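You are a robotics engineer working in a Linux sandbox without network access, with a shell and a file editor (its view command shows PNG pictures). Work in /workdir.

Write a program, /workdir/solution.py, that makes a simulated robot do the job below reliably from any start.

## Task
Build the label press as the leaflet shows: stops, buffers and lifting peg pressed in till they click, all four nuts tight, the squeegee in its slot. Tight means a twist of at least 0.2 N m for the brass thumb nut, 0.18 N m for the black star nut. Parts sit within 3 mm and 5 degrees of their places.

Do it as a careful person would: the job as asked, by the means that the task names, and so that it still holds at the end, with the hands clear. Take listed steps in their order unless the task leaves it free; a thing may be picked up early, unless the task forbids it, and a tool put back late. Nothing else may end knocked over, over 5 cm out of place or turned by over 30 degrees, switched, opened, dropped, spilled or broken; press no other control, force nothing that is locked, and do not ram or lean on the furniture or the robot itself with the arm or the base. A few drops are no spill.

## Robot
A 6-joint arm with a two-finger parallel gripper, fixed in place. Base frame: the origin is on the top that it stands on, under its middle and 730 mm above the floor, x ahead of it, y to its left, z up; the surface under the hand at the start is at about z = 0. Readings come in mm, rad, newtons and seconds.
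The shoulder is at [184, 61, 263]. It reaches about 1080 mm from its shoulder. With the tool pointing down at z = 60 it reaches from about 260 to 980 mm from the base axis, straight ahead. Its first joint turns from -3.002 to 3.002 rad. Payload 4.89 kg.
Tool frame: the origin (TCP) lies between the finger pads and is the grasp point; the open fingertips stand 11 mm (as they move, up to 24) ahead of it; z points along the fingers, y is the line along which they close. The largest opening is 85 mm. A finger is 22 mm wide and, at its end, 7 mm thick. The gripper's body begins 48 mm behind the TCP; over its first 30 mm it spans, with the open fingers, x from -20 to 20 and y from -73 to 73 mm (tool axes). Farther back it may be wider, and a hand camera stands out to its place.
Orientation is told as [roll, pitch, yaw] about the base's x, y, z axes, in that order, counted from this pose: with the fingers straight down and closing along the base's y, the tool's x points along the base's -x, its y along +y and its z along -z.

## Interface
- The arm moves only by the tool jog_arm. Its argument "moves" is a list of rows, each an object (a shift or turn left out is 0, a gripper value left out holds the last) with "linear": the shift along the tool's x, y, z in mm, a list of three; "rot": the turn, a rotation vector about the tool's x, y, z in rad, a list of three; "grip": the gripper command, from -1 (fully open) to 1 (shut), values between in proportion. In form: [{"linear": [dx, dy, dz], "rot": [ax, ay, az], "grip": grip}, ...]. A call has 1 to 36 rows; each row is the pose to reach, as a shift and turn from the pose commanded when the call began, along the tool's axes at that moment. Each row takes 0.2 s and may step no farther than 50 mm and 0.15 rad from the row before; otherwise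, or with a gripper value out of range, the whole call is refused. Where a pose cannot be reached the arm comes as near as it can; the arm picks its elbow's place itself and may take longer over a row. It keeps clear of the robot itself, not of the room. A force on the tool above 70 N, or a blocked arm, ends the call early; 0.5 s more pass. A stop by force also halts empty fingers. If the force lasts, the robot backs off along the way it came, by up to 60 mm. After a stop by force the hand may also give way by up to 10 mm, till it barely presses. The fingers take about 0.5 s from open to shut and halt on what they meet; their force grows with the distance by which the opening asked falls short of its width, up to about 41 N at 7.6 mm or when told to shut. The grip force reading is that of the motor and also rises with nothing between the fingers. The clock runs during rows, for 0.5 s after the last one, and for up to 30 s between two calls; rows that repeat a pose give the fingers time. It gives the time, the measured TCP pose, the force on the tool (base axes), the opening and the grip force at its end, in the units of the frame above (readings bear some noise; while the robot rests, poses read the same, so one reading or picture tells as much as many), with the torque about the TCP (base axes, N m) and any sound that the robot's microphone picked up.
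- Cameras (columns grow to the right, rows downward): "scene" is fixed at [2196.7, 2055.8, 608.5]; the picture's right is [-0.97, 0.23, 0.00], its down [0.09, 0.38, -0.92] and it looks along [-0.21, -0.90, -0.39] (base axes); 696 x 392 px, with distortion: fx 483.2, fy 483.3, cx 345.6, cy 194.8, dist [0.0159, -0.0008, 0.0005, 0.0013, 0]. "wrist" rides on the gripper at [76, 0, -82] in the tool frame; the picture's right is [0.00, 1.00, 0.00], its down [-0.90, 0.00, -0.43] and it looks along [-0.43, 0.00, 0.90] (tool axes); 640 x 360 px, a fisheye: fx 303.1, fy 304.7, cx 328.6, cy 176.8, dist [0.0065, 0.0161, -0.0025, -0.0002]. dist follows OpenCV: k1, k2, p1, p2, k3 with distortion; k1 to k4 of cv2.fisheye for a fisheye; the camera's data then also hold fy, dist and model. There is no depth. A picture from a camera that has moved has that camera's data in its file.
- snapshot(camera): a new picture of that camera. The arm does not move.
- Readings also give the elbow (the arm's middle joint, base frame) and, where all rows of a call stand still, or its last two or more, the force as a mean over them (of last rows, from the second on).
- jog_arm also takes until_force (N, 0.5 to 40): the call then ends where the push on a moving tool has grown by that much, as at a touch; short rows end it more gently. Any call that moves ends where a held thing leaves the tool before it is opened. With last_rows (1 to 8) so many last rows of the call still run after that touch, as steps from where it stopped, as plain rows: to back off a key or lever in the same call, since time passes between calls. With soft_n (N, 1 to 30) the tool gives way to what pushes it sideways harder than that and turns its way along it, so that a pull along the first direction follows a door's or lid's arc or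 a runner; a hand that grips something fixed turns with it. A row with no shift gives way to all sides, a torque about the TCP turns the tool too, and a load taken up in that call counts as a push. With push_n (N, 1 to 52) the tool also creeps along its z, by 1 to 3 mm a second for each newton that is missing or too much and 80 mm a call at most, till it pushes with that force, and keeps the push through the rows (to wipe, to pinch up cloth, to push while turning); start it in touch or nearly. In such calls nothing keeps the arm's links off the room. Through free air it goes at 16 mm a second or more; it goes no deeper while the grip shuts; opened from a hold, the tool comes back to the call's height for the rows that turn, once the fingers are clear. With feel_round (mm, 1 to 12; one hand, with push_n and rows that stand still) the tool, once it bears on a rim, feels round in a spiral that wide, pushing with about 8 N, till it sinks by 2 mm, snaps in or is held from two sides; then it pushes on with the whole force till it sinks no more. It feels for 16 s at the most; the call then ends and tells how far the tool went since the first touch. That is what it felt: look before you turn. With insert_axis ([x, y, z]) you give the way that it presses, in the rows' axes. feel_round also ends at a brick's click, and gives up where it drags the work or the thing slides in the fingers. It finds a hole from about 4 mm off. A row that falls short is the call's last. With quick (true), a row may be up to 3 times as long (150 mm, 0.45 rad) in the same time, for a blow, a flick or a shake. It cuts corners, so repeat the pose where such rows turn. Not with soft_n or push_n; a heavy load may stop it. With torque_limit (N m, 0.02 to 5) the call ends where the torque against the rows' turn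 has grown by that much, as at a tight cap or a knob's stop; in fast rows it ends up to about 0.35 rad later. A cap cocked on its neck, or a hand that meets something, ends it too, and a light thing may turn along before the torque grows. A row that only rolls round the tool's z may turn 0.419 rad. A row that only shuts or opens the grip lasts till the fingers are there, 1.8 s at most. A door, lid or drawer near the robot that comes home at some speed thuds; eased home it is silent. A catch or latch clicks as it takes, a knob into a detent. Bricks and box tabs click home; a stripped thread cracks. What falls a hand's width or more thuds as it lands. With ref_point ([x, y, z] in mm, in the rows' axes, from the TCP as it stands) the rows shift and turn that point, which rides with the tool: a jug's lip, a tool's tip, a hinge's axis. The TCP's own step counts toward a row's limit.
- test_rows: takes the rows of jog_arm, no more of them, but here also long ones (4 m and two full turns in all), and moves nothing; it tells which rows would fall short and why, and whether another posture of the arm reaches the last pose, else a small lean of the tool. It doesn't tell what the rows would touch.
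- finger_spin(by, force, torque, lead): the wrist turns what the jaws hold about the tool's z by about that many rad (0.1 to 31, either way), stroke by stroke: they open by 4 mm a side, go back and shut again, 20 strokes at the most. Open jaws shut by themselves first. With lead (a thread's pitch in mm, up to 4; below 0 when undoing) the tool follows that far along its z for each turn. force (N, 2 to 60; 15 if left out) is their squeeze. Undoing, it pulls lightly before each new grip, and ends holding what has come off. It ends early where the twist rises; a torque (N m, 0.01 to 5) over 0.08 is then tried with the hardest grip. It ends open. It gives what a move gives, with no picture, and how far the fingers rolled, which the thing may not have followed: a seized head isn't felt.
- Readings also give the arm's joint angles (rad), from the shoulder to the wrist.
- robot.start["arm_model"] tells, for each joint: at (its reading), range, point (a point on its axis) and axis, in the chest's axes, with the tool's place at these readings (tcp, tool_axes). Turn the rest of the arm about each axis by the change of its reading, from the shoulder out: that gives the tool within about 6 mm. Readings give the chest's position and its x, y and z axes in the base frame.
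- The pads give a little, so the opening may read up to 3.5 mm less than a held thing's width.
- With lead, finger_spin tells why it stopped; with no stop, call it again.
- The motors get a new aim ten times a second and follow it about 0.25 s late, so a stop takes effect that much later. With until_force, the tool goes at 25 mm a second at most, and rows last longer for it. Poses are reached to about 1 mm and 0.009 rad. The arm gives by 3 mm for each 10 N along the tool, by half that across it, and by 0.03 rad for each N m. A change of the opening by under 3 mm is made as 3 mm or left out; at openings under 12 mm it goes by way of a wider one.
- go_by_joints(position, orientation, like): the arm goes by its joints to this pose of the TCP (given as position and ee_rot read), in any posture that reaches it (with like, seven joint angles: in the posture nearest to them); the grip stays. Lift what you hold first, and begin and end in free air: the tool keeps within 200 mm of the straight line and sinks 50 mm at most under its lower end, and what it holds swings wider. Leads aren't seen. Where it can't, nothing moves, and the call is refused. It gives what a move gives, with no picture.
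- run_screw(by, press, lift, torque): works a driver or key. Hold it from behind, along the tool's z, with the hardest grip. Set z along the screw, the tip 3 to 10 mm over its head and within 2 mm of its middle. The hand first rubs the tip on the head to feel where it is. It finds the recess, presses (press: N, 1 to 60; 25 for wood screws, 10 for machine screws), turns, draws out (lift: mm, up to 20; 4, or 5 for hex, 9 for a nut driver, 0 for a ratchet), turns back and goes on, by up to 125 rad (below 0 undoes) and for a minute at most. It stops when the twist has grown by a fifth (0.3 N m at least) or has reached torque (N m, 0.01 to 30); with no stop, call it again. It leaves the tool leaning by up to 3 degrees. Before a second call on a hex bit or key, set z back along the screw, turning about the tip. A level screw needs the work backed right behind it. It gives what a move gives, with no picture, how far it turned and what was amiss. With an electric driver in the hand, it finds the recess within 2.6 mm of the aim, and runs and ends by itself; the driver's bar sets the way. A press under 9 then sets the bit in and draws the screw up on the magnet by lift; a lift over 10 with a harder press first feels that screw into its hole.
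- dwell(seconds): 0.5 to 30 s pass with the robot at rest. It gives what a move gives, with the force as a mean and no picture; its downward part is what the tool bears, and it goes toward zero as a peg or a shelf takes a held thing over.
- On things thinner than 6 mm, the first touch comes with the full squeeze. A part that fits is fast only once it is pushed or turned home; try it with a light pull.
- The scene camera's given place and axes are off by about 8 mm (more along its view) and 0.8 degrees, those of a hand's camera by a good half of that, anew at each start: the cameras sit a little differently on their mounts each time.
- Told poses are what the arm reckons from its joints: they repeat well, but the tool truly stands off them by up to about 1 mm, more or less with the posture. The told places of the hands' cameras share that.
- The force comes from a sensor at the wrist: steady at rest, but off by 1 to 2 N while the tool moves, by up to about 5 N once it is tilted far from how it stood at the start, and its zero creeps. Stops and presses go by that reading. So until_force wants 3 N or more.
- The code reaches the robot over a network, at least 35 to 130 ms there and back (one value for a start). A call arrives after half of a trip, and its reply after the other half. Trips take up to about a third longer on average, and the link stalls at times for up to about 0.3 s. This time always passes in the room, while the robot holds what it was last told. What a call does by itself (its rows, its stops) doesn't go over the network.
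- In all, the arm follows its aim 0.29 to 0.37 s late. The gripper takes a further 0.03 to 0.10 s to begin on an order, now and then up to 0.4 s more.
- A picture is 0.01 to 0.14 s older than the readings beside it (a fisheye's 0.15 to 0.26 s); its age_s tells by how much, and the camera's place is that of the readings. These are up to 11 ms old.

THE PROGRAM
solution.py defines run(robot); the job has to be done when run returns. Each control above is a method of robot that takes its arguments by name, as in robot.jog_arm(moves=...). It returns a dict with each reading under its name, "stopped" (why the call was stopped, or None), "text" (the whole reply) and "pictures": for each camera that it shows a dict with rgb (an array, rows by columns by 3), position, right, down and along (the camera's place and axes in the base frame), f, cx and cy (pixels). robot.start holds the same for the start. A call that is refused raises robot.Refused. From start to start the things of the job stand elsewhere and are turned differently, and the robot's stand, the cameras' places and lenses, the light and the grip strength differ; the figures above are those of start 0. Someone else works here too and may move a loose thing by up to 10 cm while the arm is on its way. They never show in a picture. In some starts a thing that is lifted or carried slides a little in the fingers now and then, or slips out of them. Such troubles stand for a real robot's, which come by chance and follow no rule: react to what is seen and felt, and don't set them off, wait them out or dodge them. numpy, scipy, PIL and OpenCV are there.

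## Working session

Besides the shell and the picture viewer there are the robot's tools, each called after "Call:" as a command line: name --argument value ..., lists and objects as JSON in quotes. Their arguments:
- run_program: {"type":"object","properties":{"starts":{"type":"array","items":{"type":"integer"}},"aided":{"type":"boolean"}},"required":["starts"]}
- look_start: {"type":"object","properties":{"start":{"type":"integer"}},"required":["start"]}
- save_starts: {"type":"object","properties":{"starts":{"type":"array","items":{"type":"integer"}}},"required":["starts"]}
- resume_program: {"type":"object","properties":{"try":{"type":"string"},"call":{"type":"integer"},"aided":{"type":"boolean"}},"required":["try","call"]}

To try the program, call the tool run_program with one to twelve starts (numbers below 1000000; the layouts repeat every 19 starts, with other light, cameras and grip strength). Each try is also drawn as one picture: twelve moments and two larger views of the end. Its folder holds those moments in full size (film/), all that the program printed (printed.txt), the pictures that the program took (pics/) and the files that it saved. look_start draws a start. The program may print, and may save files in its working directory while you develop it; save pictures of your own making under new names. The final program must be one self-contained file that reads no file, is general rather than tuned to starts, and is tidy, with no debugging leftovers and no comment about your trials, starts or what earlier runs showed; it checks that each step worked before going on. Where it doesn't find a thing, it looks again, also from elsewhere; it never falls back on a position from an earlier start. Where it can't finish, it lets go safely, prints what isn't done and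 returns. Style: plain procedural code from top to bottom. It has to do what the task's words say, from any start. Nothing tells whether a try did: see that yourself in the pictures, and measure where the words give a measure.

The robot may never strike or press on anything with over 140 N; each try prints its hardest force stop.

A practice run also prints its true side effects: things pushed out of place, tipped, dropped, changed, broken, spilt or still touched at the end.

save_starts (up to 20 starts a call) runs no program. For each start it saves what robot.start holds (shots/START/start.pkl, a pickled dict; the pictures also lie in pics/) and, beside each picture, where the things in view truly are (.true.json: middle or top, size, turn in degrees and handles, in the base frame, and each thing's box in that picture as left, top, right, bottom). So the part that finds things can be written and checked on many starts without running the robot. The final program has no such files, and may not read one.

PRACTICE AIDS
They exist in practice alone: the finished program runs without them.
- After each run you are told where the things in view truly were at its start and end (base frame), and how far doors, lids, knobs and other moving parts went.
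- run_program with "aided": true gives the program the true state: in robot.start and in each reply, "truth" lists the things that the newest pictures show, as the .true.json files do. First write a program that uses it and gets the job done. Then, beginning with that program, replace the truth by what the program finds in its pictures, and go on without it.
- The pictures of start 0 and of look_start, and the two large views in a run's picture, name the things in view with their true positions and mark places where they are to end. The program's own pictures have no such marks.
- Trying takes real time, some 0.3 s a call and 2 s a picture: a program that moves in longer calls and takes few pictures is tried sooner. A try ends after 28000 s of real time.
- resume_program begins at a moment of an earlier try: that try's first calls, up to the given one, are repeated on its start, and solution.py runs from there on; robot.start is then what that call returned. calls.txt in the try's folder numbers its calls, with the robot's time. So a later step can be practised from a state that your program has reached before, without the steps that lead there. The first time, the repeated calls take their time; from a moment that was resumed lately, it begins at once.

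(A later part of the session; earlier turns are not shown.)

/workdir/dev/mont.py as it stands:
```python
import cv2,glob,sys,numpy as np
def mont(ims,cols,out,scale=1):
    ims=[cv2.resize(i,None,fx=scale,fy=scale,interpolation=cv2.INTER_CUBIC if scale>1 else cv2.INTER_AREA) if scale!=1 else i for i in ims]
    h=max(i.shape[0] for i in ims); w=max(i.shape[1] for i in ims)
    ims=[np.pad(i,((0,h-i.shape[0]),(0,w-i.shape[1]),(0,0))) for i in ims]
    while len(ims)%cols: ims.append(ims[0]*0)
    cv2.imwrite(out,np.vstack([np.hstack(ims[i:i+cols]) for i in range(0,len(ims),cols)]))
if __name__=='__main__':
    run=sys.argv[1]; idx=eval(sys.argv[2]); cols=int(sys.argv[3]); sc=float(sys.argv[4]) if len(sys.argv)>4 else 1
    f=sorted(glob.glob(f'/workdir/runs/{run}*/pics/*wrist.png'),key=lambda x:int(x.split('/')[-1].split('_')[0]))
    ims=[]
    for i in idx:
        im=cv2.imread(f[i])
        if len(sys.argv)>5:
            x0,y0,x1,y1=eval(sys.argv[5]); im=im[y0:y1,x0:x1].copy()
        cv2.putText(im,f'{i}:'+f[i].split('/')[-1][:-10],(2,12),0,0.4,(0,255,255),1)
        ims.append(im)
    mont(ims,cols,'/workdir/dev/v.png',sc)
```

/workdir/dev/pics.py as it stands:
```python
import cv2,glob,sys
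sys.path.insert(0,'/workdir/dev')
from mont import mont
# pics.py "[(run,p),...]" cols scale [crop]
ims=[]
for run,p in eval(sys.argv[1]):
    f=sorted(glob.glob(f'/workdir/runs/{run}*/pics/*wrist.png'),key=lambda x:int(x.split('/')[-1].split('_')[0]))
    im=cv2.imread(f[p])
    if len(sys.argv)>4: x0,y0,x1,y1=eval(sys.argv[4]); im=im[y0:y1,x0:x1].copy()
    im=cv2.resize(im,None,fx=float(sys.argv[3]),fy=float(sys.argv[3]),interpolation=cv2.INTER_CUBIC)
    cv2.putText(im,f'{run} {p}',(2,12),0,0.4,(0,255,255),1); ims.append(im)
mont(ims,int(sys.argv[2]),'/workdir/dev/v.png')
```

```bash
cd /workdir; cat src/b_kinds.py; cat src/g_world.py
```

```text
from a_geo import *
# ---------------------------------------------------------------- the things of the job

DECK = 14.0
ROUNDING = {'rounded box': 3.5, 'rounded rod': 1.5}
PEG_HOLES = [(-28, -25), (-28, 25), (30, -53), (104, -60), (104, 60)]
RACK_HOLES = [(120, 44 * k - 110) for k in range(6)]
SIDES = (-1, 1)
LEAFLET_LEAN = pose(turn=(0, -0.465, 0))
TABLE = [box(-540, 210, -600, 600, -25, 0)]


def plate(thickness):
    return [box(-33, 33, -13, 13, 0, thickness)] + [hole(22 * k, 0, 0, thickness, 4.6) for k in SIDES]


def knob(radius, bore):
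    return [rod(0, 0, 6, 16, radius), rod(0, 0, 0, 6, 7), hole(0, 0, 0, 16, bore)]


def trough(x0, x1, y0, y1, z0, z1, wall, end):
    return [box(x0, x1, y0, y0 + wall, z0, z1), box(x0, x1, y1 - wall, y1, z0, z1),
            box(x0, x0 + end, y0 + wall, y1 - wall, z0, z1), box(x1 - end, x1, y0 + wall, y1 - wall, z0, z1)]


SHAPES = {
    'base': [box(-135, 135, -125, 125, 2, DECK), box(-20, 75, -45, 45, DECK, 24)]
    + trough(14.4, 115.6, 98.4, 115.6, DECK, 28, 5, 4) + [hole(x, y, 4, DECK, 4.05) for x, y in PEG_HOLES]
    + [solid for k in SIDES for solid in (box(-68, -54, 55 * k, 75 * k, DECK, 18.5),
                                          rod(-117, 101 * k, DECK, 51.2, 3.8), rod(-73, 101 * k, DECK, 45, 3.5))],
    'fittings board': [box(-150, 150, -135, 135, 0, 9), box(105, 135, -130, 130, 9, 21),
                       box(-51, -43, -115, 115, 9, 17), box(-7, 1, -115, 115, 9, 17)]
    + [hole(x, y, 9, 21, 4.6) for x, y in RACK_HOLES],
    'screen board': [box(-170, 170, -135, 135, 0, 9)] + trough(-131, -29, 96, 114, 9, 23, 5.2, 4)
    + [box(134, 166, 56 * k, 64 * k, 9, 17) for k in SIDES],
    'leaflet': moved([box(-3, 0, -210, 210, 0, 304)], LEAFLET_LEAN),
    'stop': [rod(0, 0, 0, 11, 6.85), rod(0, 0, -8.7, 0, 3.6)],
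    'buffer': [rod(0, 0, 0, 13, 9, 'rounded rod'), rod(0, 0, -8.7, 0, 3.7)],
    'lifting peg': [rod(0, 0, 11.7, 23.7, 11, 'rounded rod'), rod(0, 0, 0, 11.7, 7.5), rod(0, 0, -9.5, 0, 3.8)],
    'shim': plate(5),
    'keeper': plate(8),
    'block': [box(4.5 * k, 33 * k, -13, 13, 0, 14.8) for k in SIDES] + [box(-4.5, 4.5, -13, 13, 0, 6)]
    + [hole(22 * k, 0, 0, 14.8, 4.6) for k in SIDES],
    'hinge bar': [box(-9.7, 9.7, -85, 85, 0, 19.7), box(9.7, 45, -85, 85, 0, 8)] + [rod(31, 45 * k, 8, 43.3, 3) for k in SIDES]
    + moved([rod(0, 10.3, -110.5, -85, 3.6), rod(0, 10.3, 85, 110.5, 3.6)], pose(turn=(np.pi / 2, 0, 0))),
    'thumb nut': knob(12.7, 4.1),
    'star nut': knob(12.6, 3.1),
    'screen': [box(-73, 73, -63, 63, 0, 1)] + trough(-95, 95, -85, 85, 0, 18, 22, 22)
    + [hole(-84, 45 * k, 0, 18, 3.6) for k in SIDES] + [hole(84, 0, 0, 18, 4.1)],
    'strip': [box(-10, 10, -75, 75, 0, 8)] + [hole(0, 45 * k, 0, 8, 3.55) for k in SIDES],
    'squeegee': [box(-45, 45, -8, 8, 17.5, 58, 'rounded box'), box(-45, 45, -2.9, 2.9, 0, 17.5)],
}

# How many there are of each part, and its colour.
PARTS = {'stop': (3, 'red'), 'buffer': (2, 'dark'), 'shim': (2, 'blue'), 'block': (2, 'light'),
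         'hinge bar': (1, 'light'), 'keeper': (2, 'light'), 'thumb nut': (2, 'yellow'), 'screen': (1, 'purple'),
         'strip': (1, 'orange'), 'star nut': (2, 'dark'), 'lifting peg': (1, 'yellow'), 'squeegee': (1, 'tan')}
PEGS = ('stop', 'buffer', 'lifting peg')
NUTS = ('thumb nut', 'star nut')
ROUND = PEGS + NUTS
HINGED = ('hinge bar', 'screen', 'strip', 'star nut', 'lifting peg')
PITCH = {'thumb nut': 1.25, 'star nut': 1.0}

# The things that show their colour only in part: the colour, where it shows, and what covers it.
MARKS = {'base': ('green', SHAPES['base'][:1], SHAPES['base'][1:6]),
         'fittings board': ('brown', SHAPES['fittings board'][:1], []),
         'screen board': ('brown', SHAPES['screen board'][:1], []),
         'screen': ('purple', SHAPES['screen'][:1], []),
         'squeegee': ('tan', SHAPES['squeegee'][:1], [])}

# The turns that take a part from upright to the other ways in which it can come to rest.
ON_END, ON_SIDE, UPSIDE_DOWN = (0, np.pi / 2, 0), (np.pi / 2, 0, 0), (np.pi, 0, 0)
ON_SHANK = (0, 1.1, 0)
TUMBLES = {**{kind: (ON_END, UPSIDE_DOWN) for kind in NUTS}, **{kind: (ON_END, UPSIDE_DOWN, ON_SHANK) for kind in PEGS},
           'block': (ON_SIDE, UPSIDE_DOWN), 'keeper': (ON_SIDE,), 'strip': (ON_END,), 'squeegee': (ON_SIDE, ON_END)}

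# The steps in the leaflet's order: the part, the thing that it goes on, and its place on that thing.
STEPS = (
    [('stop', 'base', (x, y, DECK)) for x, y in PEG_HOLES[:3]]
    + [('buffer', 'base', (x, y, DECK)) for x, y in PEG_HOLES[3:]]
    + [('shim', 'base', (-95, 101 * k, DECK)) for k in SIDES]
    + [('block', 'base', (-95, 101 * k, 19)) for k in SIDES]
    + [('hinge bar', 'base', (-95, 0, 18.7))]
    + [('keeper', 'base', (-95, 101 * k, 33.8)) for k in SIDES]
    + [('thumb nut', 'base', (-117, 101 * k, 41.8)) for k in SIDES]
    + [('screen', 'hinge bar', (115, 0, 8)), ('strip', 'hinge bar', (31, 0, 26))]
    + [('star nut', 'hinge bar', (31, 45 * k, 34)) for k in SIDES]
    + [('lifting peg', 'screen', (84, 0, 18)), ('squeegee', 'base', (65, 107, DECK))]
)

# For each part: how high over its place it first meets the press, and from how high it may be left to slide home.
ENTRY = {'stop': (8.7, 5), 'buffer': (8.7, 5), 'lifting peg': (9.5, 5.5), 'shim': (37.2, 3), 'block': (32.2, 2),
         'hinge bar': (15, 0), 'keeper': (17.4, 2), 'thumb nut': (9.4, 0), 'screen': (35.3, 0), 'strip': (17.3, 1),
         'star nut': (9.4, 0), 'squeegee': (14, 0)}


def bottom(kind, T):
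    """The height of what a part rests on; a peg that stands upright rests on its shoulder."""
    return T[2, 3] if kind in PEGS and T[2, 2] > 0.9 else corners(moved(SHAPES[kind], T))[:, 2].min()


def rests(kind):
    """The poses in which a thing can rest on the level z = 0, the upright one first."""
    tumbled = [pose(turn=turn) for turn in TUMBLES.get(kind, ())]
    return [np.eye(4)] + [shifted(T, -bottom(kind, T) * Z) for T in tumbled]


def span_of(kind):
    return size(corners(SHAPES[kind])[:, :2]).max()


def middle(thing):
    return apply(thing['pose'], SHAPES[thing['kind']][0][1][:3, 3] * Z)


def shape_of(*group):
    return [solid for thing in group for solid in moved(SHAPES[thing['kind']], thing['pose'])]
from f_move import *
# ---------------------------------------------------------------- looking round

BENCH = np.array([430.0, -400]), np.array([330.0, 600])
LARGE = ('hinge bar', 'screen', 'strip', 'squeegee')
SMALL = tuple(kind for kind in PARTS if kind not in LARGE)

# For each board: the parts that it holds, its place along the table, and over what reach and from how high to look.
BOARDS = {'fittings board': (SMALL, 300, (195, 185), 240), 'screen board': (LARGE, -300, (250, 280), 270)}


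def loose(*kinds):
    return [thing for thing in things(*kinds) if not thing.get('built')]


def press_so_far():
    return [thing for thing in state['things'] if thing.get('built')]


def forget(gone):
    state['things'] = [thing for thing in state['things'] if not any(thing is other for other in gone)]


def look_over(centre, reach, height, yaw=0.0):
    """Views that show each point of an area from two places or more."""
    rows, columns = np.maximum(np.round(2 * np.array(reach) / height / (0.62, 0.8)), (1, 2))
    views = []
    for i in np.arange(1, 2 * rows, 2) / rows - 1:
        for j in (np.arange(1, 2 * columns, 2) / columns - 1)[::-1 if len(views) // columns % 2 else 1]:
            x = centre[0] + i * reach[0]
            eye = x, centre[1] + j * max(reach[1], 110), height
            views.append(look_from(eye, (x, centre[1] + 0.7 * j * reach[1], 20), yaw))
    return views


def renew_parts(views, centre, reach, kinds):
    """Replace what is known of the loose parts in an area by what the views show."""
    forget([thing for thing in loose(*kinds) if all(np.abs(middle(thing)[:2] - centre) < np.subtract(reach, 12))])
    wanted = {kind: PARTS[kind][0] - len(things(kind)) for kind in kinds}
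    state['things'] += find_parts(views, wanted, centre, reach, state['things'])


def renew_board(views, name, centre, reach):
    known = things(name)
    forget(known)
    for board in known:
        board['pose'], board['score'] = fit(views, SHAPES[name], board['pose'], LEVEL, scenery(), (6, 4, 2.5, 2))
    board = best(known + [find_fixture(views, name, centre, reach, scenery())])
    if board['score'] > 0.35:
        state['things'].append(board)


def survey_board(name, yaw=0.0):
    """Look over a board, and find it and the parts on and round it."""
    kinds, offset, reach, height = BOARDS[name]
    centre = apply(state['table'], (0, offset, 0))[:2]
    views = look_over(centre, reach, height, yaw)
    renew_board(views, name, centre, (280, 280))
    renew_parts(views, centre, np.add(reach, 20), kinds)
    for thing in things(name): note('  board', describe(thing))  # dev


def fit_together(views, group, fitted, T, slack, reaches=(6, 4, 2.5, 1.5)):
    """Move a group of things as one, by the edges of some of them; tells whether they are where they were."""
    others = near(scenery(*fitted), T[:3, 3], 250)
    found, share = fit(views, moved(shape_of(*fitted), inv(T)), T, slack, others, reaches)
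    note('   refit', fitted[0]['kind'], len(fitted), (inv(T) @ found)[:3, 3], turn_of(inv(T) @ found) * 1000, share)  # dev
    for thing in group if share > 0.4 else ():
        thing['pose'] = found @ inv(T) @ thing['pose']
    return share > 0.4


def refit(views, group, host=None):
    """Correct the poses of the press or a board; what turns with the hinge has some play, and so has a host in that."""
    T, hinged = group[0]['pose'], [thing for thing in group if thing['kind'] in HINGED]
    fixed = [thing for thing in group if thing['kind'] not in HINGED]
    if not any(fit_together(views, group, fitted, flat(*T[:2, 3], 0, yaw_of(T)), (4, 4, 0.4, 0.002, 0.002, 0.03))
               for fitted in (fixed, group)):
        return False
    pivot, play = group[0]['pose'] @ flat(-64, 0, 0), (0.4, 2, 0.02, 1e-4, 1e-4, 0.008)
    if len(hinged) > 1:
        fit_together(views, hinged, hinged, pivot, play, (11, 7, 4, 2.5, 1.5))
    for thing in hinged:
        if thing is host or len(hinged) == 1:
            fit_together(views, [thing], [thing], pivot, play)
    return True


def check_fixture(group):
    """Look where the press or a board stands, and find it again if it has been moved."""
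    were = [thing['pose'] for thing in group]
    views = look_over(were[0][:2, 3], (150, 150), 330)
    if refit(views, group):
        return
    for found in (find_fixture(views, group[0]['kind'], were[0][:2, 3], (320, 320)).get('pose', were[0]), were[0]):
        for thing, was in zip(group, were):
            thing['pose'] = found @ inv(were[0]) @ was
        if refit(views, group):
            return


def search(kind, spot, views=()):
    """Look for the parts of a kind round a spot and then farther and farther out, till none is missing."""
    kinds = [other for other in PARTS if PARTS[other][1] == PARTS[kind][1]]
    span = span_of(kind)
    tiles = apply(state['table'], grid((-120, 90), np.arange(-480, 481, 240), [0]))[:, :2]
    tiles = tiles[np.argsort(size(tiles - spot[:2]))]
    for centre, reach in [(spot[:2], span + 45), (spot[:2], span + 150)] + [(tile, span + 140) for tile in tiles]:
        views = views or look_over(centre, (reach, reach), np.clip(2.3 * reach, 175, 250 + 0.6 * span))
        renew_parts(views, centre, (reach, reach), kinds)
        note('   search', kind, centre, reach, [describe(thing) for thing in loose(*kinds)])  # dev
        if len(things(kind)) == PARTS[kind][0]:
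            return
        views = ()


def find_base(views):
    """Find the base, and calibrate the camera on it from all round."""
    base = find_fixture(views, 'base', *BENCH)
    if base['score'] < 0.2:
        base = find_fixture(look_over(*BENCH, 400), 'base', *BENCH)
    if base['score'] < 0.2:
        raise Mishap('the base is not to be seen')
    centre = base['pose'][:3, 3]
    stands = ((0, 0, 260, 0), (90, 0, 270, 0), (0, -90, 260, -1.6), (0, 70, 280, -1.6), (-50, 0, 300, -3),
              (90, 0, 260, -3), (0, 60, 280, 1.2))
    close = [look_from(centre + stand[:3], centre, stand[3]) for stand in stands]
    for _ in range(3):
        base['pose'], share = fit(views + close, SHAPES['base'], base['pose'], LEVEL,
                                  reaches=(22, 22, 16, 12, 9, 7, 5, 3, 2, 1.5), calibrate=True)
        note('base', base['pose'][:3, 3], yaw_of(base['pose']), share, state['mount_error'][:3, 3], turn_of(state['mount_error']) * 1000)  # dev
        if share > 0.72:
            break
    if share < 0.55:
        raise Mishap('the base could not be measured')
    return dict(base, built=True)


def survey():
    """Find the leaflet, the base, the two boards and the parts on them."""
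    go(shifted(tool(), (390 - tool()[2, 3]) * Z), rest=0)
    overview = []
    for eye, point in [((400, y, 480), (400, y, 0)) for y in (-750, -420, -90)] + [((480, -420, 480), (200, -420, 60))]:
        go(aimed(np.array(eye, float), np.array(point, float), 0))
        overview.append(look())
    balance_white(overview)
    state['things'] = [find_leaflet(overview)]
    state['things'] = [find_base(overview), find_leaflet(overview)]
    renew_parts(overview, *BENCH, ['screen'])
    for name in BOARDS:
        renew_board(overview, name, *BENCH)
    state['table'] = find_table(overview, things('base', *BOARDS))
    for name in BOARDS:
        survey_board(name)
    for kinds, offset, _, _ in BOARDS.values():
        for kind in kinds:
            if len(things(kind)) < PARTS[kind][0]:
                search(kind, apply(state['table'], (0, offset, 0)))
    for thing in state['things']: note(describe(thing))  # dev
```

```bash
cd /workdir; cat src/h_plan.py
```

```text
from g_world import *
# ---------------------------------------------------------------- choosing a grip

OPENING = 7
TOPPLING = pose((0, 0, 8.3), (0, 0.97, 0))  # The strip, let go so, falls from its edge onto its face.
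MAP_CORNER, MAP_SIZE = np.array([0, -1200]), np.array([900, 1600])

# Where the fingers may take hold of each part: a solid, and the axis along which they close on it.
HANDLES = {
    **{kind: [(SHAPES[kind][0], Y)] for kind in NUTS},
    **{kind: [(SHAPES[kind][0], Y), (SHAPES[kind][-1], Y), (box(-3, 3, -3, 3, *length), Z)]
       for kind, length in zip(PEGS, ((-8.7, 11), (-8.7, 13), (-9.5, 23.7)))},
    'shim': [(SHAPES['shim'][0], axis) for axis in (X, Y)],
    'keeper': [(SHAPES['keeper'][0], axis) for axis in (X, Y, Z)],
    'block': [(box(-33, 33, -13, 13, 0, 14.8), axis) for axis in (X, Y)],
    'hinge bar': [(box(-9.7, 9.7, -85, 85, 8, 19.7), X)],
    'screen': list(zip(SHAPES['screen'][1:5], (Y, Y, X, X))),
    'strip': [(SHAPES['strip'][0], axis) for axis in (X, Z)],
    'squeegee': [(SHAPES['squeegee'][0], Y), (box(-45, 45, -8, 8, 0, 58), Z)],
}


def symmetries(kind):
    """The turns that leave a part as it was."""
    if kind in ROUND:
        return [flat(0, 0, 0, k * np.pi / 12) for k in range(24)]
    axes = (Z, X, Y) if kind in ('shim', 'keeper', 'strip') else (Z,) if kind in ('block', 'squeegee') else ()
    return [np.eye(4)] + [pose(turn=np.pi * axis) for axis in axes]


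@functools.lru_cache(None)
def hand_points(width):
    """Points on the fingers' ends, on their links and on the hand's body, as the hand opens from a grip."""
    fingers = moved(finger_shape(width + OPENING), pose((0, 0, fingertip(width) - fingertip(width + OPENING))))
    ends = [(sort, place @ pose(-np.sign(place[1, 3]) * Y), half + Y) for sort, place, half in fingers[:2]]
    ends = skin(ends, 3.7)
    is_low = ends[:, 2] > fingertip(width) - 20
    return ends[is_low], np.r_[ends[~is_low][::4], skin(fingers[2:], 9)], skin(HAND_BODY, 16)


@functools.lru_cache(None)
def grips(kind):
    """The ways to grip a part: the tool's poses in its frame, the widths between the pads, and what each costs."""
    found = []
    for (sort, place, half), across in HANDLES[kind]:
        width, (a, b) = 2 * half @ across, [axis for axis in (X, Y, Z) if axis @ across == 0]
        if 'rod' in sort:
            face = apply(place, grid([0], [0], np.arange(0.25 - half[2], half[2], 0.5)))
            ideal, angles = min(len(face), 20), np.arange(13)
            slides, depths = (1.3, 2.6, 4, 6, 8, 9.5, 11), (2, 3, 3.7, 4.4, 5.2, 6, 7, 8.5, 10, 12, 14)
        else:
            face = apply(place, grid(*(np.arange(0.5 - h, h) if h else [0] for h in half * (1 - across))))
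            ideal = np.minimum(np.sort([2 * half @ a, 2 * half @ b]), (15, 20)).prod()
            angles = np.arange(1 if kind in PEGS else 24)
            slides, depths = (4, 8, 13, 22, 35, 48, 60), (4, 5.5, 7, 8.5, 10, 12, 14, 16)
        hand = np.concatenate(hand_points(width))
        for angle, slide in grid(angles * np.pi / 12, np.r_[0, slides, np.negative(slides)]):
            along = np.cos(angle) * b + np.sin(angle) * a
            side = np.cross(across, along)
            under = face[np.abs((face - place[:3, 3]) @ side - slide) < 10]
            for depth in depths if len(under) else ():
                tip = (under @ along).min() - 0.4 + depth
                pressed = under[under @ along < tip]
                G = np.eye(4)
                G[:3, :3] = np.c_[side, across, along]
                G[:3, 3] = place[:3, 3] + slide * side + (tip - fingertip(width) - place[:3, 3] @ along) * along
                if len(pressed) < 0.4 * ideal or distances(SHAPES[kind], apply(G, hand)).min() < 1.2:
                    continue
                off_centre = (pressed.mean(0) - G[:3, 3]) @ side
                cost = 9 * max(1 - len(pressed) / ideal, 0) ** 2 + 0.02 * off_centre ** 2 + 0.04 * size(pressed.mean(0)[:2])
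                cost += 0.02 * width + 0.5 * abs(np.sin(2 * angle)) + 0.5 * max(5 - depth, 0)
                found += [(G @ flat(0, 0, 0, flip), width, cost) for flip in (0, np.pi)]
    return tuple(np.array(column) for column in zip(*found))


def height_maps(shape, margin=0):
    """For each of some distances, a map of the highest surface within that distance and a margin of each point."""
    top = np.zeros(MAP_SIZE, np.float32)
    for points in sorted(map(hull, solids(shape)), key=lambda points: points[:, 2].max()):
        outline = cv2.convexHull(np.int32(16 * (points[:, :2] - MAP_CORNER)[:, ::-1]))
        cv2.fillConvexPoly(top, outline, points[:, 2].max(), shift=4)
    forms = {r: cv2.MORPH_ELLIPSE if r < 5 else cv2.MORPH_RECT for r in (0, 1, 2, 4, 8, 35)}
    return {r: cv2.dilate(top, cv2.getStructuringElement(form, (2 * (r + margin) + 1,) * 2)) for r, form in forms.items()}


def placed(poses, points):
    return np.float32(points) @ np.float32(poses[:, :3, :3]).transpose(0, 2, 1) + np.float32(poses[:, None, :3, 3])


def sunk(points, *maps):
    """For each map and set of points, how far the lowest of the points is under the map's surface."""
    cells = np.clip(np.int32(points[..., :2] - MAP_CORNER + 0.5), 0, MAP_SIZE - 1)
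    return [(top[cells[..., 0], cells[..., 1]] - points[..., 2]).max(1) for top in maps]


def crowding(poses, widths, maps, allowance, roll=0.0):
    """What it costs to put the hand at each pose, with the last joint near an angle, and by how much it has to
    stay higher, within an allowance."""
    lean, slant = np.arccos(np.clip(-poses[:, 2, 2], -1, 1)), np.arcsin(np.clip(np.abs(poses[:, 2, 1]), 0, 1))
    cost, lift = np.full(len(poses), np.inf), np.zeros(len(poses))
    for width in np.unique(widths):
        ends, links, body = hand_points(width)
        chosen = np.flatnonzero((lean < 1.15) & (slant < 0.7) & (widths == width))
        chosen = chosen[sunk(placed(poses[chosen], ends[::7]), maps[1])[0] + 0.9 <= allowance]
        tight, close, clear = sunk(placed(poses[chosen], ends), maps[1], maps[2], maps[4])
        links_tight, links_clear = sunk(placed(poses[chosen], links), maps[4], maps[8])
        need = np.max([tight + 0.9, links_tight + 1.5, sunk(placed(poses[chosen], body), maps[8])[0] + 4, 0 * tight], 0)
        T = poses[chosen]
        T[:, 2, 3] += need
        reached, rolls, arm = arm_at(T)
        spare = np.minimum(room(arm) - LINK, room(placed(T, HAND_OUTLINE)) - 6)
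        is_fine = (need <= allowance) & reached & (spare > 2) & (sunk(arm - np.outer(LINK_HEIGHTS, Z), maps[35])[0] < 0)
        cost[chosen] = np.where(is_fine, 0.4 * need + 1.5 * (close > need) + 0.6 * (clear > need) + 0.5 * (links_clear > need)
                                + 0.4 * np.maximum(tight + 2 - need, 0) + 0.06 * (rolls - roll) ** 2
                                + 0.15 * np.maximum(15 - spare, 0), np.inf)
        lift[chosen] = need
    return cost + 1.5 * lean ** 2 + 4 * slant ** 2, lift


def ways_to_hold(part, T, usable, allowance, roll=0.0, margin=0):
    """For each usable grip, the best of the turns of a part at T that look alike: its cost, the turn, and the lift."""
    kind, (G, widths, _) = part['kind'], grips(part['kind'])
    maps, turns = height_maps(scenery(part, *things('leaflet')), margin), np.array(symmetries(kind))
    if kind in ROUND:
        turns = flat(0, 0, 0, np.arctan2(T[2, 1], T[2, 0])) @ turns
    costs, lifts = np.full((len(turns), len(G)), np.inf), np.zeros((len(turns), len(G)))
    for k, turn in enumerate(turns):
        costs[k, usable], lifts[k, usable] = crowding(T @ turn @ G[usable], widths[usable], maps, allowance, roll)
    choice = costs.argmin(0), np.arange(len(G))
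    return costs[choice], turns[choice[0]], lifts[choice]


def over_grip(T, height):
    """The pose by some height over T from which the pads slide down to T in their own planes."""
    up = Z - T[2, 1] * T[:3, 1]
    return shifted(T, height * up / up[2])


def plan_picks(part):
    return ways_to_hold(part, part['pose'], slice(None), 0.6, margin=state['margin'])


def plan_move(part, picks, place, allowance, to_spin=False):
    """The best of the picks with which to put a part at a place, or None; it may be let go above the place by an
    allowance. A nut that is to be spun has to be held along the tool's axis."""
    G, widths, total = grips(part['kind'])
    total = total + picks[0]
    if to_spin:
        total[(G[:, 2, 2] > -0.999) | (size(G[:, :2, 3]) > 0.1)] = np.inf
    if not np.isfinite(total.min()):
        return None
    costs, turns, lifts = ways_to_hold(part, place, np.isfinite(total), allowance, -0.3 * to_spin)
    total = total + 1.3 * costs
    for j in np.argsort(total)[:min(np.isfinite(total).sum(), 60):4]:
        pick, load = part['pose'] @ picks[1][j] @ G[j], apply(inv(G[j]), corners(SHAPES[part['kind']]))
        if route(pick, place @ turns[j] @ G[j], load) and route(tool(), over_grip(pick, 45)):
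            return {'spin': picks[1][j], 'rise': picks[2][j], 'grip': G[j], 'width': widths[j],
                    'place': place, 'turn': turns[j], 'lift': lifts[j]}
    return None


def rack_places(part):
    """The rack's empty holes, those with the most room round them first."""
    others = [middle(thing) for thing in loose(*PARTS) if thing is not part] + [1e3 * Z]
    places = [board['pose'] @ pose((x, y, 21)) for board in things('fittings board') for x, y in RACK_HOLES]
    gaps = [size(others - T[:3, 3]).min() for T in places]
    return [places[i] for i in np.argsort(gaps)[::-1] if gaps[i] > 20]


def flat_places(part):
    """The ways to lay a part on the roomiest spots of the boards."""
    kind, span = part['kind'], span_of(part['kind'])
    top = height_maps(scenery(part, *things('leaflet')))[0][::4, ::4]

    def highest(field, reach):
        return cv2.dilate(field, cv2.getStructuringElement(cv2.MORPH_ELLIPSE, (2 * int(reach / 4) + 1,) * 2))

    spots = np.c_[grid(*map(range, top.shape)) * 4 + MAP_CORNER, top.ravel()]
    is_flat = (highest(top, span + 14) + highest(-top, span + 14) < 1) & (np.abs(top - 9) < 2)
    cost = sum(highest(top, span + reach) - top for reach in (25, 45, 80)).ravel() + 0.25 * np.abs(spots[:, 0] - 480)
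    cost += 0.02 * size(spots - part['pose'][:3, 3]) + 3 * np.maximum(np.abs(size(spots[:, :2] - FOOT[:2]) - 560) - 230, 0)
    cost[~is_flat.ravel()] = np.inf
    ways = sorted(rests(kind)[kind in PEGS:3], key=lambda T: -T[2, 2]) if kind != 'strip' else [np.eye(4), TOPPLING]
    for _ in range(3):
        if np.isfinite(cost.min()):
            spot = spots[cost.argmin()]
            cost[size(spots - spot) < 70] = np.inf
            yaws = (1.6, -1.6, 3.1, 0) if kind in ROUND else (1.6, 0, 0.8, -0.8)
            yield from (flat(*spot, yaw) @ rest for rest in ways for yaw in yaws)


def plan_way(part, goal, halts):
    """The first move of a part toward its goal, or None; it may be put down on the way so many times."""
    kind, picks = part['kind'], plan_picks(part)
    plan = plan_move(part, picks, goal, ENTRY[kind][1], kind in NUTS)
    if plan or halts == 0:
        return plan
    for place in (rack_places(part)[:3] if kind in PEGS else []) + [*flat_places(part)] * (halts > (kind in PEGS)):
        plan = plan_move(part, picks, place, ENTRY[kind][1] if kind in PEGS and place[2, 2] > 0.9 else 1.5)
        if plan:
            was, part['pose'] = part['pose'], place
            onward = kind == 'strip' or plan_way(part, goal, halts - 1)
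            part['pose'] = was
            if onward:
                return plan
    return None
```

```bash
cd /workdir; cat src/i_job.py
```

```text
from h_plan import *
# ---------------------------------------------------------------- handling a part

# The slack and the reaches with which a held part is measured: where it was gripped, or wherever it may have slid.
KEPT = (1, 1, 0.15, 0.006, 0.01, 0.006), (4, 2.5, 1.5)
SLID = (5, 1, 5, 0.02, 0.2, 0.02), (14, 9, 6, 4, 2.5, 1.5)


def measure(part, views, slack, reaches=(6, 4, 2.5, 1.5), axes=np.eye(3), least=SURE):
    """Correct a part's pose by some views; tells whether it is where it was."""
    seen = judge(views, part['kind'], part['pose'], slack, reaches, near(scenery(part), middle(part), 160), axes)
    note('   measure', part['kind'], seen['pose'][:3, 3] - part['pose'][:3, 3], turn_of(seen['pose'] @ inv(part['pose'])) * 1000, seen['score'], seen['share'], seen['contrast'])  # dev
    is_there = (seen['score'] > least or seen['contrast'] > max(0.55, 1.7 * least)
                or PARTS[part['kind']][1] == 'light' and seen['share'] > 0.55)
    if is_there:
        part['pose'] = seen['pose']
    return is_there


def lower(T, force=5.0):
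    """Go gently to T or till the hand meets something; tells how far it stayed above T."""
    go(T, pace=2, rest=1, until_force=force)
    return tool()[2, 3] - T[2, 3]


def rise(height):
    go(over_grip(tool(), height), pace=15, rest=1)


def is_held(plan):
    return -4.5 < state['reading']['finger_gap'] - plan['width'] < 2


def take(part, plan):
    """Grip a part where a last look shows it."""
    def pick(height):
        return over_grip(part['pose'] @ plan['grip'], plan['rise'] + height)

    part['pose'] = part['pose'] @ plan['spin']
    set_gap(plan['width'] + OPENING)
    top = corners(shape_of(part))[:, 2].max()
    above = top - corners(moved(finger_shape(plan['width'])[:2], pick(0)))[:, 2].min()
    travel(pick(above + 30))
    if not measure(part, [look()], (3, 3, 0.3, 0.02, 0.02, 0.08)):
        raise Mishap(f"the {part['kind']} is not where it was")
    go(pick(above + 3), pace=15, rest=0, until_force=10)
    short = lower(pick(0), 6)
    note('   pick short', short, state['reading']['contact_force'])  # dev
    if short > 2.5:
        state['margin'] += 3
        raise Mishap(f"the fingers did not get down beside the {part['kind']}")
    if short > 0.8:
        rise(0.8)
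    set_gap(0)
    note('   gap', state['reading']['finger_gap'], plan['width'], state['reading']['contact_force'])  # dev
    if not is_held(plan):
        raise Mishap(f"the fingers did not get the {part['kind']}")
    state['margin'] = 0
    state['held'] = {'part': part, 'hold': inv(tool()) @ part['pose'], 'from': tool(), **plan}


def held_points():
    return corners(moved(SHAPES[state['held']['part']['kind']], state['held']['hold']))


def follow_hand():
    """Bring the held part's pose up to date."""
    held = state['held']
    held['part']['pose'] = tool() @ held['hold']
    if not is_held(held):
        raise Mishap(f"the {held['part']['kind']} slipped out of the fingers")


def aim(group, host):
    """Measure the held part and what it goes on in one view; tells how far the part has slid in the fingers."""
    held, view = state['held'], look()
    part, axes = held['part'], tool()[:3, :3]
    follow_hand()
    if not refit([view], group, host):
        raise Mishap(f"the {group[0]['kind']} is not where it was")
    expected = middle(part)
    others = near(scenery(part), expected, 160)
    kept, slid = (judge([view], part['kind'], part['pose'], *limits, others, axes) for limits in (KEPT, SLID))
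    if slid['share'] > kept['share'] + 0.28:
        note('   slid', slid['pose'][:3, 3] - part['pose'][:3, 3], kept['share'], slid['share'])  # dev
        part['pose'] = slid['pose']
    if not measure(part, [view], *KEPT, axes, 0.2):
        raise Mishap(f"the {part['kind']} has shifted in the fingers")
    held['hold'] = inv(tool()) @ part['pose']
    return size(middle(part) - expected)


def correct_depth(error):
    """Take it that the held part is higher than was thought, on the line along which the camera saw it."""
    held = state['held']
    sight = unit(middle(held['part']) - apply(tool(), MOUNT[:3, 3]))
    held['hold'] = inv(tool()) @ shifted(held['part']['pose'], error * sight / min(sight[2], -0.5))


def fit_in(group, host):
    """Carry the held part to its place on a host that is one of a group, and lower it in."""
    held = state['held']
    kind, on_host = held['part']['kind'], inv(host['pose']) @ held['place'] @ held['turn']
    entry, allowance = ENTRY[kind]
    depth = entry - 2.2 if kind in NUTS else held['lift']
    deep_enough = entry - 3 if kind in PEGS else max(depth + 1.2, allowance + 0.5)
    depth += 0.2 if held['lift'] > 0.2 and kind not in NUTS else -0.7

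    def over(height, aside=(0, 0)):
        return shifted(host['pose'] @ on_host @ inv(held['hold']), (*aside, height))

    def left():
        return tool()[2, 3] - over(0)[2, 3]

    def sink(aside, height):
        go(over(entry + 2, aside), pace=6, until_force=10)
        lower(over(height, aside))
        follow_hand()

    travel(over(entry + 14), held_points())
    if kind in NUTS:  # A nut goes only a little way onto its stud, so the stud's tip is felt first.
        aim(group, host)
        sink(3 * tool()[:2, 1], entry - 5)
        note('   stud felt', left() - entry, state['reading']['contact_force'])  # dev
        if abs(entry + 0.5 - left()) > 0.7:
            correct_depth(entry + 0.5 - left())
        rise(14)
    rings = [radius * np.array([np.cos(angle), np.sin(angle)])
             for radius, count in ((1, 6), (2, 10)) for angle in np.arange(count) * 2 * np.pi / count]
    for attempt, aside in enumerate([(0, 0)] * 2 + rings):
        if attempt < 2:
            aim(group, host)
        sink(aside, depth)
        note('   fit_in', attempt, aside, 'left', left(), 'depth', depth, state['reading']['contact_force'], state['reading']['moment'])  # dev
        if kind in PEGS and deep_enough < left() < entry + 1 and attempt < 2:
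            call('jog_arm', moves=[{}] * 2, push_n=8, feel_round=3, insert_axis=(-tool()[2, :3]).tolist())
            note('   felt', tool()[:3, 3] - over(0)[:3, 3], state['reading']['contact_force'])  # dev
        if host['kind'] == 'screen' and left() < entry - 1.5:  # The lifting peg fits too tightly to slide in.
            push_down(32, over(depth + 0.5 if depth > 0 else -4)[2, 3])
        follow_hand()
        if left() < deep_enough + (4 if attempt and kind not in ROUND else 0):
            if kind in NUTS and aim(group, host) > 1.1:
                raise Mishap(f'the {kind} has slid in the fingers and may not be on its stud')
            return
        if left() > entry + 8:
            raise Mishap(f'something is in the way of the {kind}')
        if left() > entry + 1:
            correct_depth(entry - left())
        rise(max(entry - left(), 0) + (2 if attempt else 14))
    raise Mishap(f'the {kind} does not go in')


def set_down(T):
    """Carry the held part to where the tool is at T, and lower it till it rests; tells how far it stayed above."""
    travel(shifted(T, 22 * Z), held_points())
    short = lower(T, 4)
    follow_hand()
    return short


def let_go():
    held, state['held'] = state['held'], None
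    set_gap(held['width'] + OPENING)
    rise(45)


def tighten(nut):
    """Spin the held nut down its stud till it is tight."""
    start = tool()[2, 3]
    for _ in range(6):
        stopped = call('finger_spin', by=31, lead=PITCH[nut['kind']], torque=0.3)
        note('   spin', tool()[2, 3] - start, str(stopped)[:60])  # dev
        if stopped:
            break
    nut['pose'] = shifted(nut['pose'], (tool()[2, 3] - start) * Z)
    nut['tight'] = 'torque asked' in (stopped or '')


def touch(part):
    """Put the shut fingertips on the top of a part."""
    points = corners(shape_of(part))
    spot = np.r_[middle(part)[:2], points[:, 2].max()]
    poses = np.array([hand_pose(spot, yaw, lean) @ pose(-fingertip(0) * Z)
                      for yaw, lean in grid(np.arange(24) * np.pi / 12, (0, 0.25))])
    cost, _ = crowding(poses, np.zeros(len(poses)), height_maps(scenery(part, *things('leaflet'))), 2)
    if not np.isfinite(cost.min()):
        raise Mishap(f"the fingertips cannot get at the {part['kind']}")
    T = poses[(cost + 0.1 * size(poses[:, :3, 0] - tool()[:3, 0])).argmin()]
    set_gap(0)
    travel(shifted(T, 8 * Z))
    lower(shifted(T, -8 * Z), 4)


def push_down(limit, floor=0.0):
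    """Push till there is a click, the force passes a limit or the tool is down at a floor; it gives way sideways
    so as not to cock a peg."""
    at_rest = np.array(state['reading']['contact_force'])
    for _ in range(18):
        force = state['reading']['contact_force'] - at_rest
        note('    press', force, tool()[:3, 3], state['clicked'])  # dev
        if state['clicked'] or force[2] > limit or tool()[2, 3] < floor or go(shifted(tool(), (*0.15 * force[:2], -2))):
            break
    go(shifted(tool(), 0.27 * max(state['reading']['contact_force'][2] - at_rest[2], 0) * Z), pace=4)


def press_in(peg):
    """Press a peg that stands in its hole till it clicks."""
    touch(peg)
    push_down(50)
    rise(45)
    if not state['clicked']:
        raise Mishap(f"the {peg['kind']} did not click")


def nudge(part):
    """Draw a part out from between its neighbours with the fingertips."""
    points, maps = inside_of(part['kind'], part['pose']), height_maps(scenery(part))
    points[:, 2] = bottom(part['kind'], part['pose']) + 2

    def hemmed_in(shift):
        way = np.concatenate([points + t * shift for t in (0.25, 0.5, 0.75, 1)])
        return (3, 1, 1) @ np.sum(np.array(sunk(way[:, None], maps[0], maps[4], maps[8])) > 0, 1)

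    shifts = [length * flat(0, 0, 0, k * np.pi / 8)[:3, 0] for length in (12, 17, 22) for k in range(16)]
    shift = min(shifts, key=lambda shift: (not on_table(middle(part) + shift, 12), hemmed_in(shift)))
    touch(part)
    note('   nudge', shift, state['reading']['contact_force'], tool()[:3, 3])  # dev
    go(shifted(tool(), shift), pace=2, push_n=8)
    note('   nudged', state['reading']['contact_force'], tool()[:3, 3])  # dev
    rise(30)
    state['margin'] = 0
    search(part['kind'], middle(part) + shift)


# ---------------------------------------------------------------- the job

def is_at(part, goal):
    """Whether a part is at its place; a peg or a nut may still have to go down."""
    kind = part['kind']
    off = inv(goal) @ part['pose']
    turn = size(swing(Z, off[:3, 2])) if kind in ROUND else min(size(turn_of(off @ alike)) for alike in symmetries(kind))
    shift = off[:3, 3] if kind in ROUND else apply(inv(goal), middle(part)) - middle({'kind': kind, 'pose': np.eye(4)})
    return size(shift[:2]) < 2.8 and -4 < shift[2] < (9 if kind in ROUND else 4) and turn < (0.2 if kind in ROUND else 0.08)


def advance(part, host, place):
    """Take a part one move nearer to its place on its host."""
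    kind, goal = part['kind'], host['pose'] @ pose(place)
    plan = plan_way(part, goal, 2)
    note('  plan', describe(part), plan and ('goal' if plan['place'] is goal else plan['place'][:3, 3], plan['width'], plan['lift']))  # dev
    if plan is None:
        return nudge(part)
    was_there = is_at(part, goal)
    take(part, plan)
    if plan['place'] is goal:
        if not was_there:
            fit_in(press_so_far(), host)
        if kind in NUTS:
            tighten(part)
    elif kind in PEGS and plan['place'][2, 2] > 0.9:
        fit_in(things('fittings board'), things('fittings board')[0])
    elif set_down(shifted(plan['place'] @ plan['turn'] @ inv(state['held']['hold']), plan['lift'] * Z)) > 5:
        state['margin'] += 3
        raise Mishap(f'something is in the way of the {kind}')
    let_go()
    view = look()
    if plan['place'] is goal:
        refit([view], press_so_far())
    part['pose'] = (host['pose'] @ pose(place) if plan['place'] is goal else plan['place']) @ plan['turn']
    if not (measure(part, [view], (0.6, 0.6, 3, 0.02, 0.02, 0.02) if plan['place'] is goal else (3, 3, 0.3, 0.02, 0.02, 0.1))
            or kind in PEGS and measure(part, [view], (0.6, 0.6, 4, 0.1, 0.1, 0.02), (12, 8, 5, 3, 2, 1.5), least=0.5)):
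        raise Mishap(f'the {kind} is not where it was put')


def recover(part, attempt):
    """Put back what the hand holds and look where things are, from other sides and more widely as attempts mount up."""
    held, yaw = state.get('held'), (0, 1.6, -1.6)[attempt // 2 % 3]
    if held and is_held(held):
        set_down(held['from'])
    if held:
        part['pose'] = tool() @ held['hold']
        let_go()
    else:
        set_gap(state['reading']['finger_gap'] + 4)
    check_fixture(press_so_far())
    reach = span_of(part['kind']) + 45
    views = look_over(middle(part), (reach, reach), max(2.3 * reach, 175), yaw)
    if not measure(part, views, (2, 2, 2, 0.05, 0.05, 0.05), least=0.45):
        search(part['kind'], middle(part), views)
    if state['margin'] or attempt % 4 == 3:
        survey_board(next(name for name in BOARDS if part['kind'] in BOARDS[name][0]), yaw)


def do_step(kind, host_kind, place):
    """Bring a part to its place and make it fast there; tells whether that was done."""
    host = next(thing for thing in press_so_far() if thing['kind'] == host_kind)
    part, state['clicked'], upset = {'kind': kind, 'pose': pose((*BENCH[0], 0))}, False, False

    def promise(thing):
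        is_in_the_way = size(middle(thing) - goal[:3, 3]) < 70
        return 9 * is_at(thing, goal) + 4 * is_in_the_way + thing['pose'][2, 2] + thing['score']

    for attempt in range(16):
        try:
            if upset or not loose(kind):
                recover(part, attempt)
            upset, goal = False, host['pose'] @ pose(place)
            if not loose(kind):
                return False
            part = max(loose(kind), key=promise)
            if not is_at(part, goal) or kind in NUTS and not part.get('tight'):
                advance(part, host, place)
                continue
            if kind in PEGS and not state['clicked']:
                press_in(part)
            if kind in PEGS + HINGED:
                part['pose'] = goal
            elif kind not in NUTS:
                part['pose'] = shifted(part['pose'], (middle({'kind': kind, 'pose': goal}) - middle(part)) * Z)
            part['built'] = True
            return True
        except Mishap as mishap:
            print(f'{kind}: {mishap}')
            note('  MISHAP', mishap)  # dev
            upset = True
    return False


def centre_hinge():
    """Slide what turns with the hinge to the middle of its play."""
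    base, strip = things('base')[0], things('strip')[0]
    for _ in range(3):
        off = np.mean([apply(inv(base['pose']), middle(thing))[1] for thing in things('hinge bar', 'screen')])
        note('  hinge off', [apply(inv(base['pose']), middle(thing))[:2] for thing in things('hinge bar', 'screen')])  # dev
        plan = abs(off) > 1.2 and plan_move(strip, plan_picks(strip), strip['pose'], 0.6)
        if not plan:
            return
        take(strip, plan)
        go(shifted(tool(), -off * base['pose'][:3, 1]), pace=1)
        let_go()
        refit([look()], press_so_far())


def run(robot):
    state.update(robot=robot, reading=robot.start, things=[])
    done = 0
    try:
        survey()
        for step in STEPS:
            note('STEP', done, step); save(done)  # dev
            if not do_step(*step):
                break
            done += 1
        else:
            centre_hinge()
    except Mishap as mishap:
        print(mishap)
    if state.get('held'):
        lower(shifted(tool(), -tool()[2, 3] * Z))
        let_go()
    set_gap(state['reading']['finger_gap'] + OPENING)
    go(raised(tool(), height=150), pace=20)
    for thing in press_so_far(): note('final', thing['kind'], apply(inv(things('base')[0]['pose']), thing['pose'][:3, 3]))  # dev
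    print('The press is built.' if done == len(STEPS) else 'Not done: ' + ', '.join(step[0] for step in STEPS[done:]))
    note('END', done)  # dev
```

```bash
cd /workdir; python3 dev/pics.py "[('042_start97',12),('042_start97',13),('042_start97',14),('042_start97',15)]" 2 0.8; cat dev/w.py; cat dev/reg.py; cat dev/par.sh
```

```text
import sys,glob; sys.path.insert(0,'/workdir/dev')
import subprocess; subprocess.run('cd /workdir; python3 build.py lib',shell=True) if 'nobuild' not in sys.argv else None
from lib import *
from mont import mont
def load(n,pat='02[0-4]'):
    V,state['mount_error'],state['white'],state['things']=pickle.load(open(sorted(glob.glob(f'/workdir/runs/{pat}_start{n}/survey.pkl'))[-1],'rb')); return fat(V)
def overlay(view,items,scale=3,crop=None,others=(),pad=15):
    im=cv2.resize(np.clip(view['rgb'],0,255).astype(np.uint8)[:,:,::-1],None,fx=scale,fy=scale,interpolation=cv2.INTER_CUBIC).copy()
    allp=[np.zeros((0,2))]
    for shape,T in items:
        p,px,n,_=visible_edges(view,shape,T,others); allp.append(px)
        for q in px: cv2.circle(im,(int(round((q[0]+.5)*scale-.5)),int(round((q[1]+.5)*scale-.5))),1 if scale>2 else 0,(0,255,0),-1)
    if crop:
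        a=np.concatenate(allp)
        if len(a)==0: return im[:10,:10]
        x0,y0=np.maximum(a.min(0)-pad,0).astype(int); x1,y1=(a.max(0)+pad).astype(int)
        im=im[y0*scale:y1*scale,x0*scale:x1*scale]
    return im
import json
def run_view(run,p,gap=30):
    f=sorted(glob.glob(f'/workdir/runs/{run}*/pics/*wrist.png'),key=lambda x:int(x.split('/')[-1].split('_')[0]))[p]  # p as in the log: 0 is the start picture
    pic=json.load(open(f[:-3]+'json')); pic['rgb']=cv2.imread(f)[:,:,::-1]
    v=make_view(pic,np.eye(4),gap); return make_view(pic,v['told']@inv(MOUNT),gap)
def run_state(run,step):
    state.update(pickle.load(open(glob.glob(f'/workdir/runs/{run}*/state_{step}.pkl')[0],'rb')))
def world(n):
    V=load(n); state['mount_error'],state['things']=pickle.load(open(f'/workdir/dev/world_{n}.pkl','rb'))
    state['table']=find_table(V[:4],things('base','fittings board','screen board')); return V
from w import *
for n in eval(sys.argv[1]):
    V=world(n); ref=[t for t in state['things'] if t['kind'] in PARTS]
    forget(ref); t=time.time()
    for kinds,off,reach,vs in ((SMALL,300,(195,185),V[11:17]),(LARGE,-300,(250,280),V[17:])):
        renew_parts(vs,apply(state['table'],(0,off,0))[:2],np.add(reach,20),kinds)
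    got=loose(*PARTS); out=[]
    for r in ref:
        c=[g for g in got if g['kind']==r['kind']]
        g=min(c,key=lambda g:size(middle(g)-middle(r)),default=None)
        if g is None: out.append('MISS '+describe(r)); continue
        d=size(middle(g)-middle(r)); a=np.degrees(np.arccos(np.clip(abs(g['pose'][:3,2]@r['pose'][:3,2]),0,1)))
        if d>1.5 or a>12: out.append(f'{d:.1f} {a:.0f} REF {describe(r)} GOT {describe(g)}')
    print(n,len(ref),len(got),round(time.time()-t),'low',sorted((round(float(g['score']),2),g['kind']) for g in got)[:2],*out,sep='\n   ' if 0 else ' | ',flush=True)
export OMP_NUM_THREADS=1 OPENBLAS_NUM_THREADS=1; cd /workdir/dev; python3 ../build.py lib; python3 $1 "${2:-range(19,29)}" nobuild > a.txt 2>&1 & python3 $1 "${3:-range(29,38)}" nobuild > b.txt 2>&1; wait; cat a.txt b.txt
```

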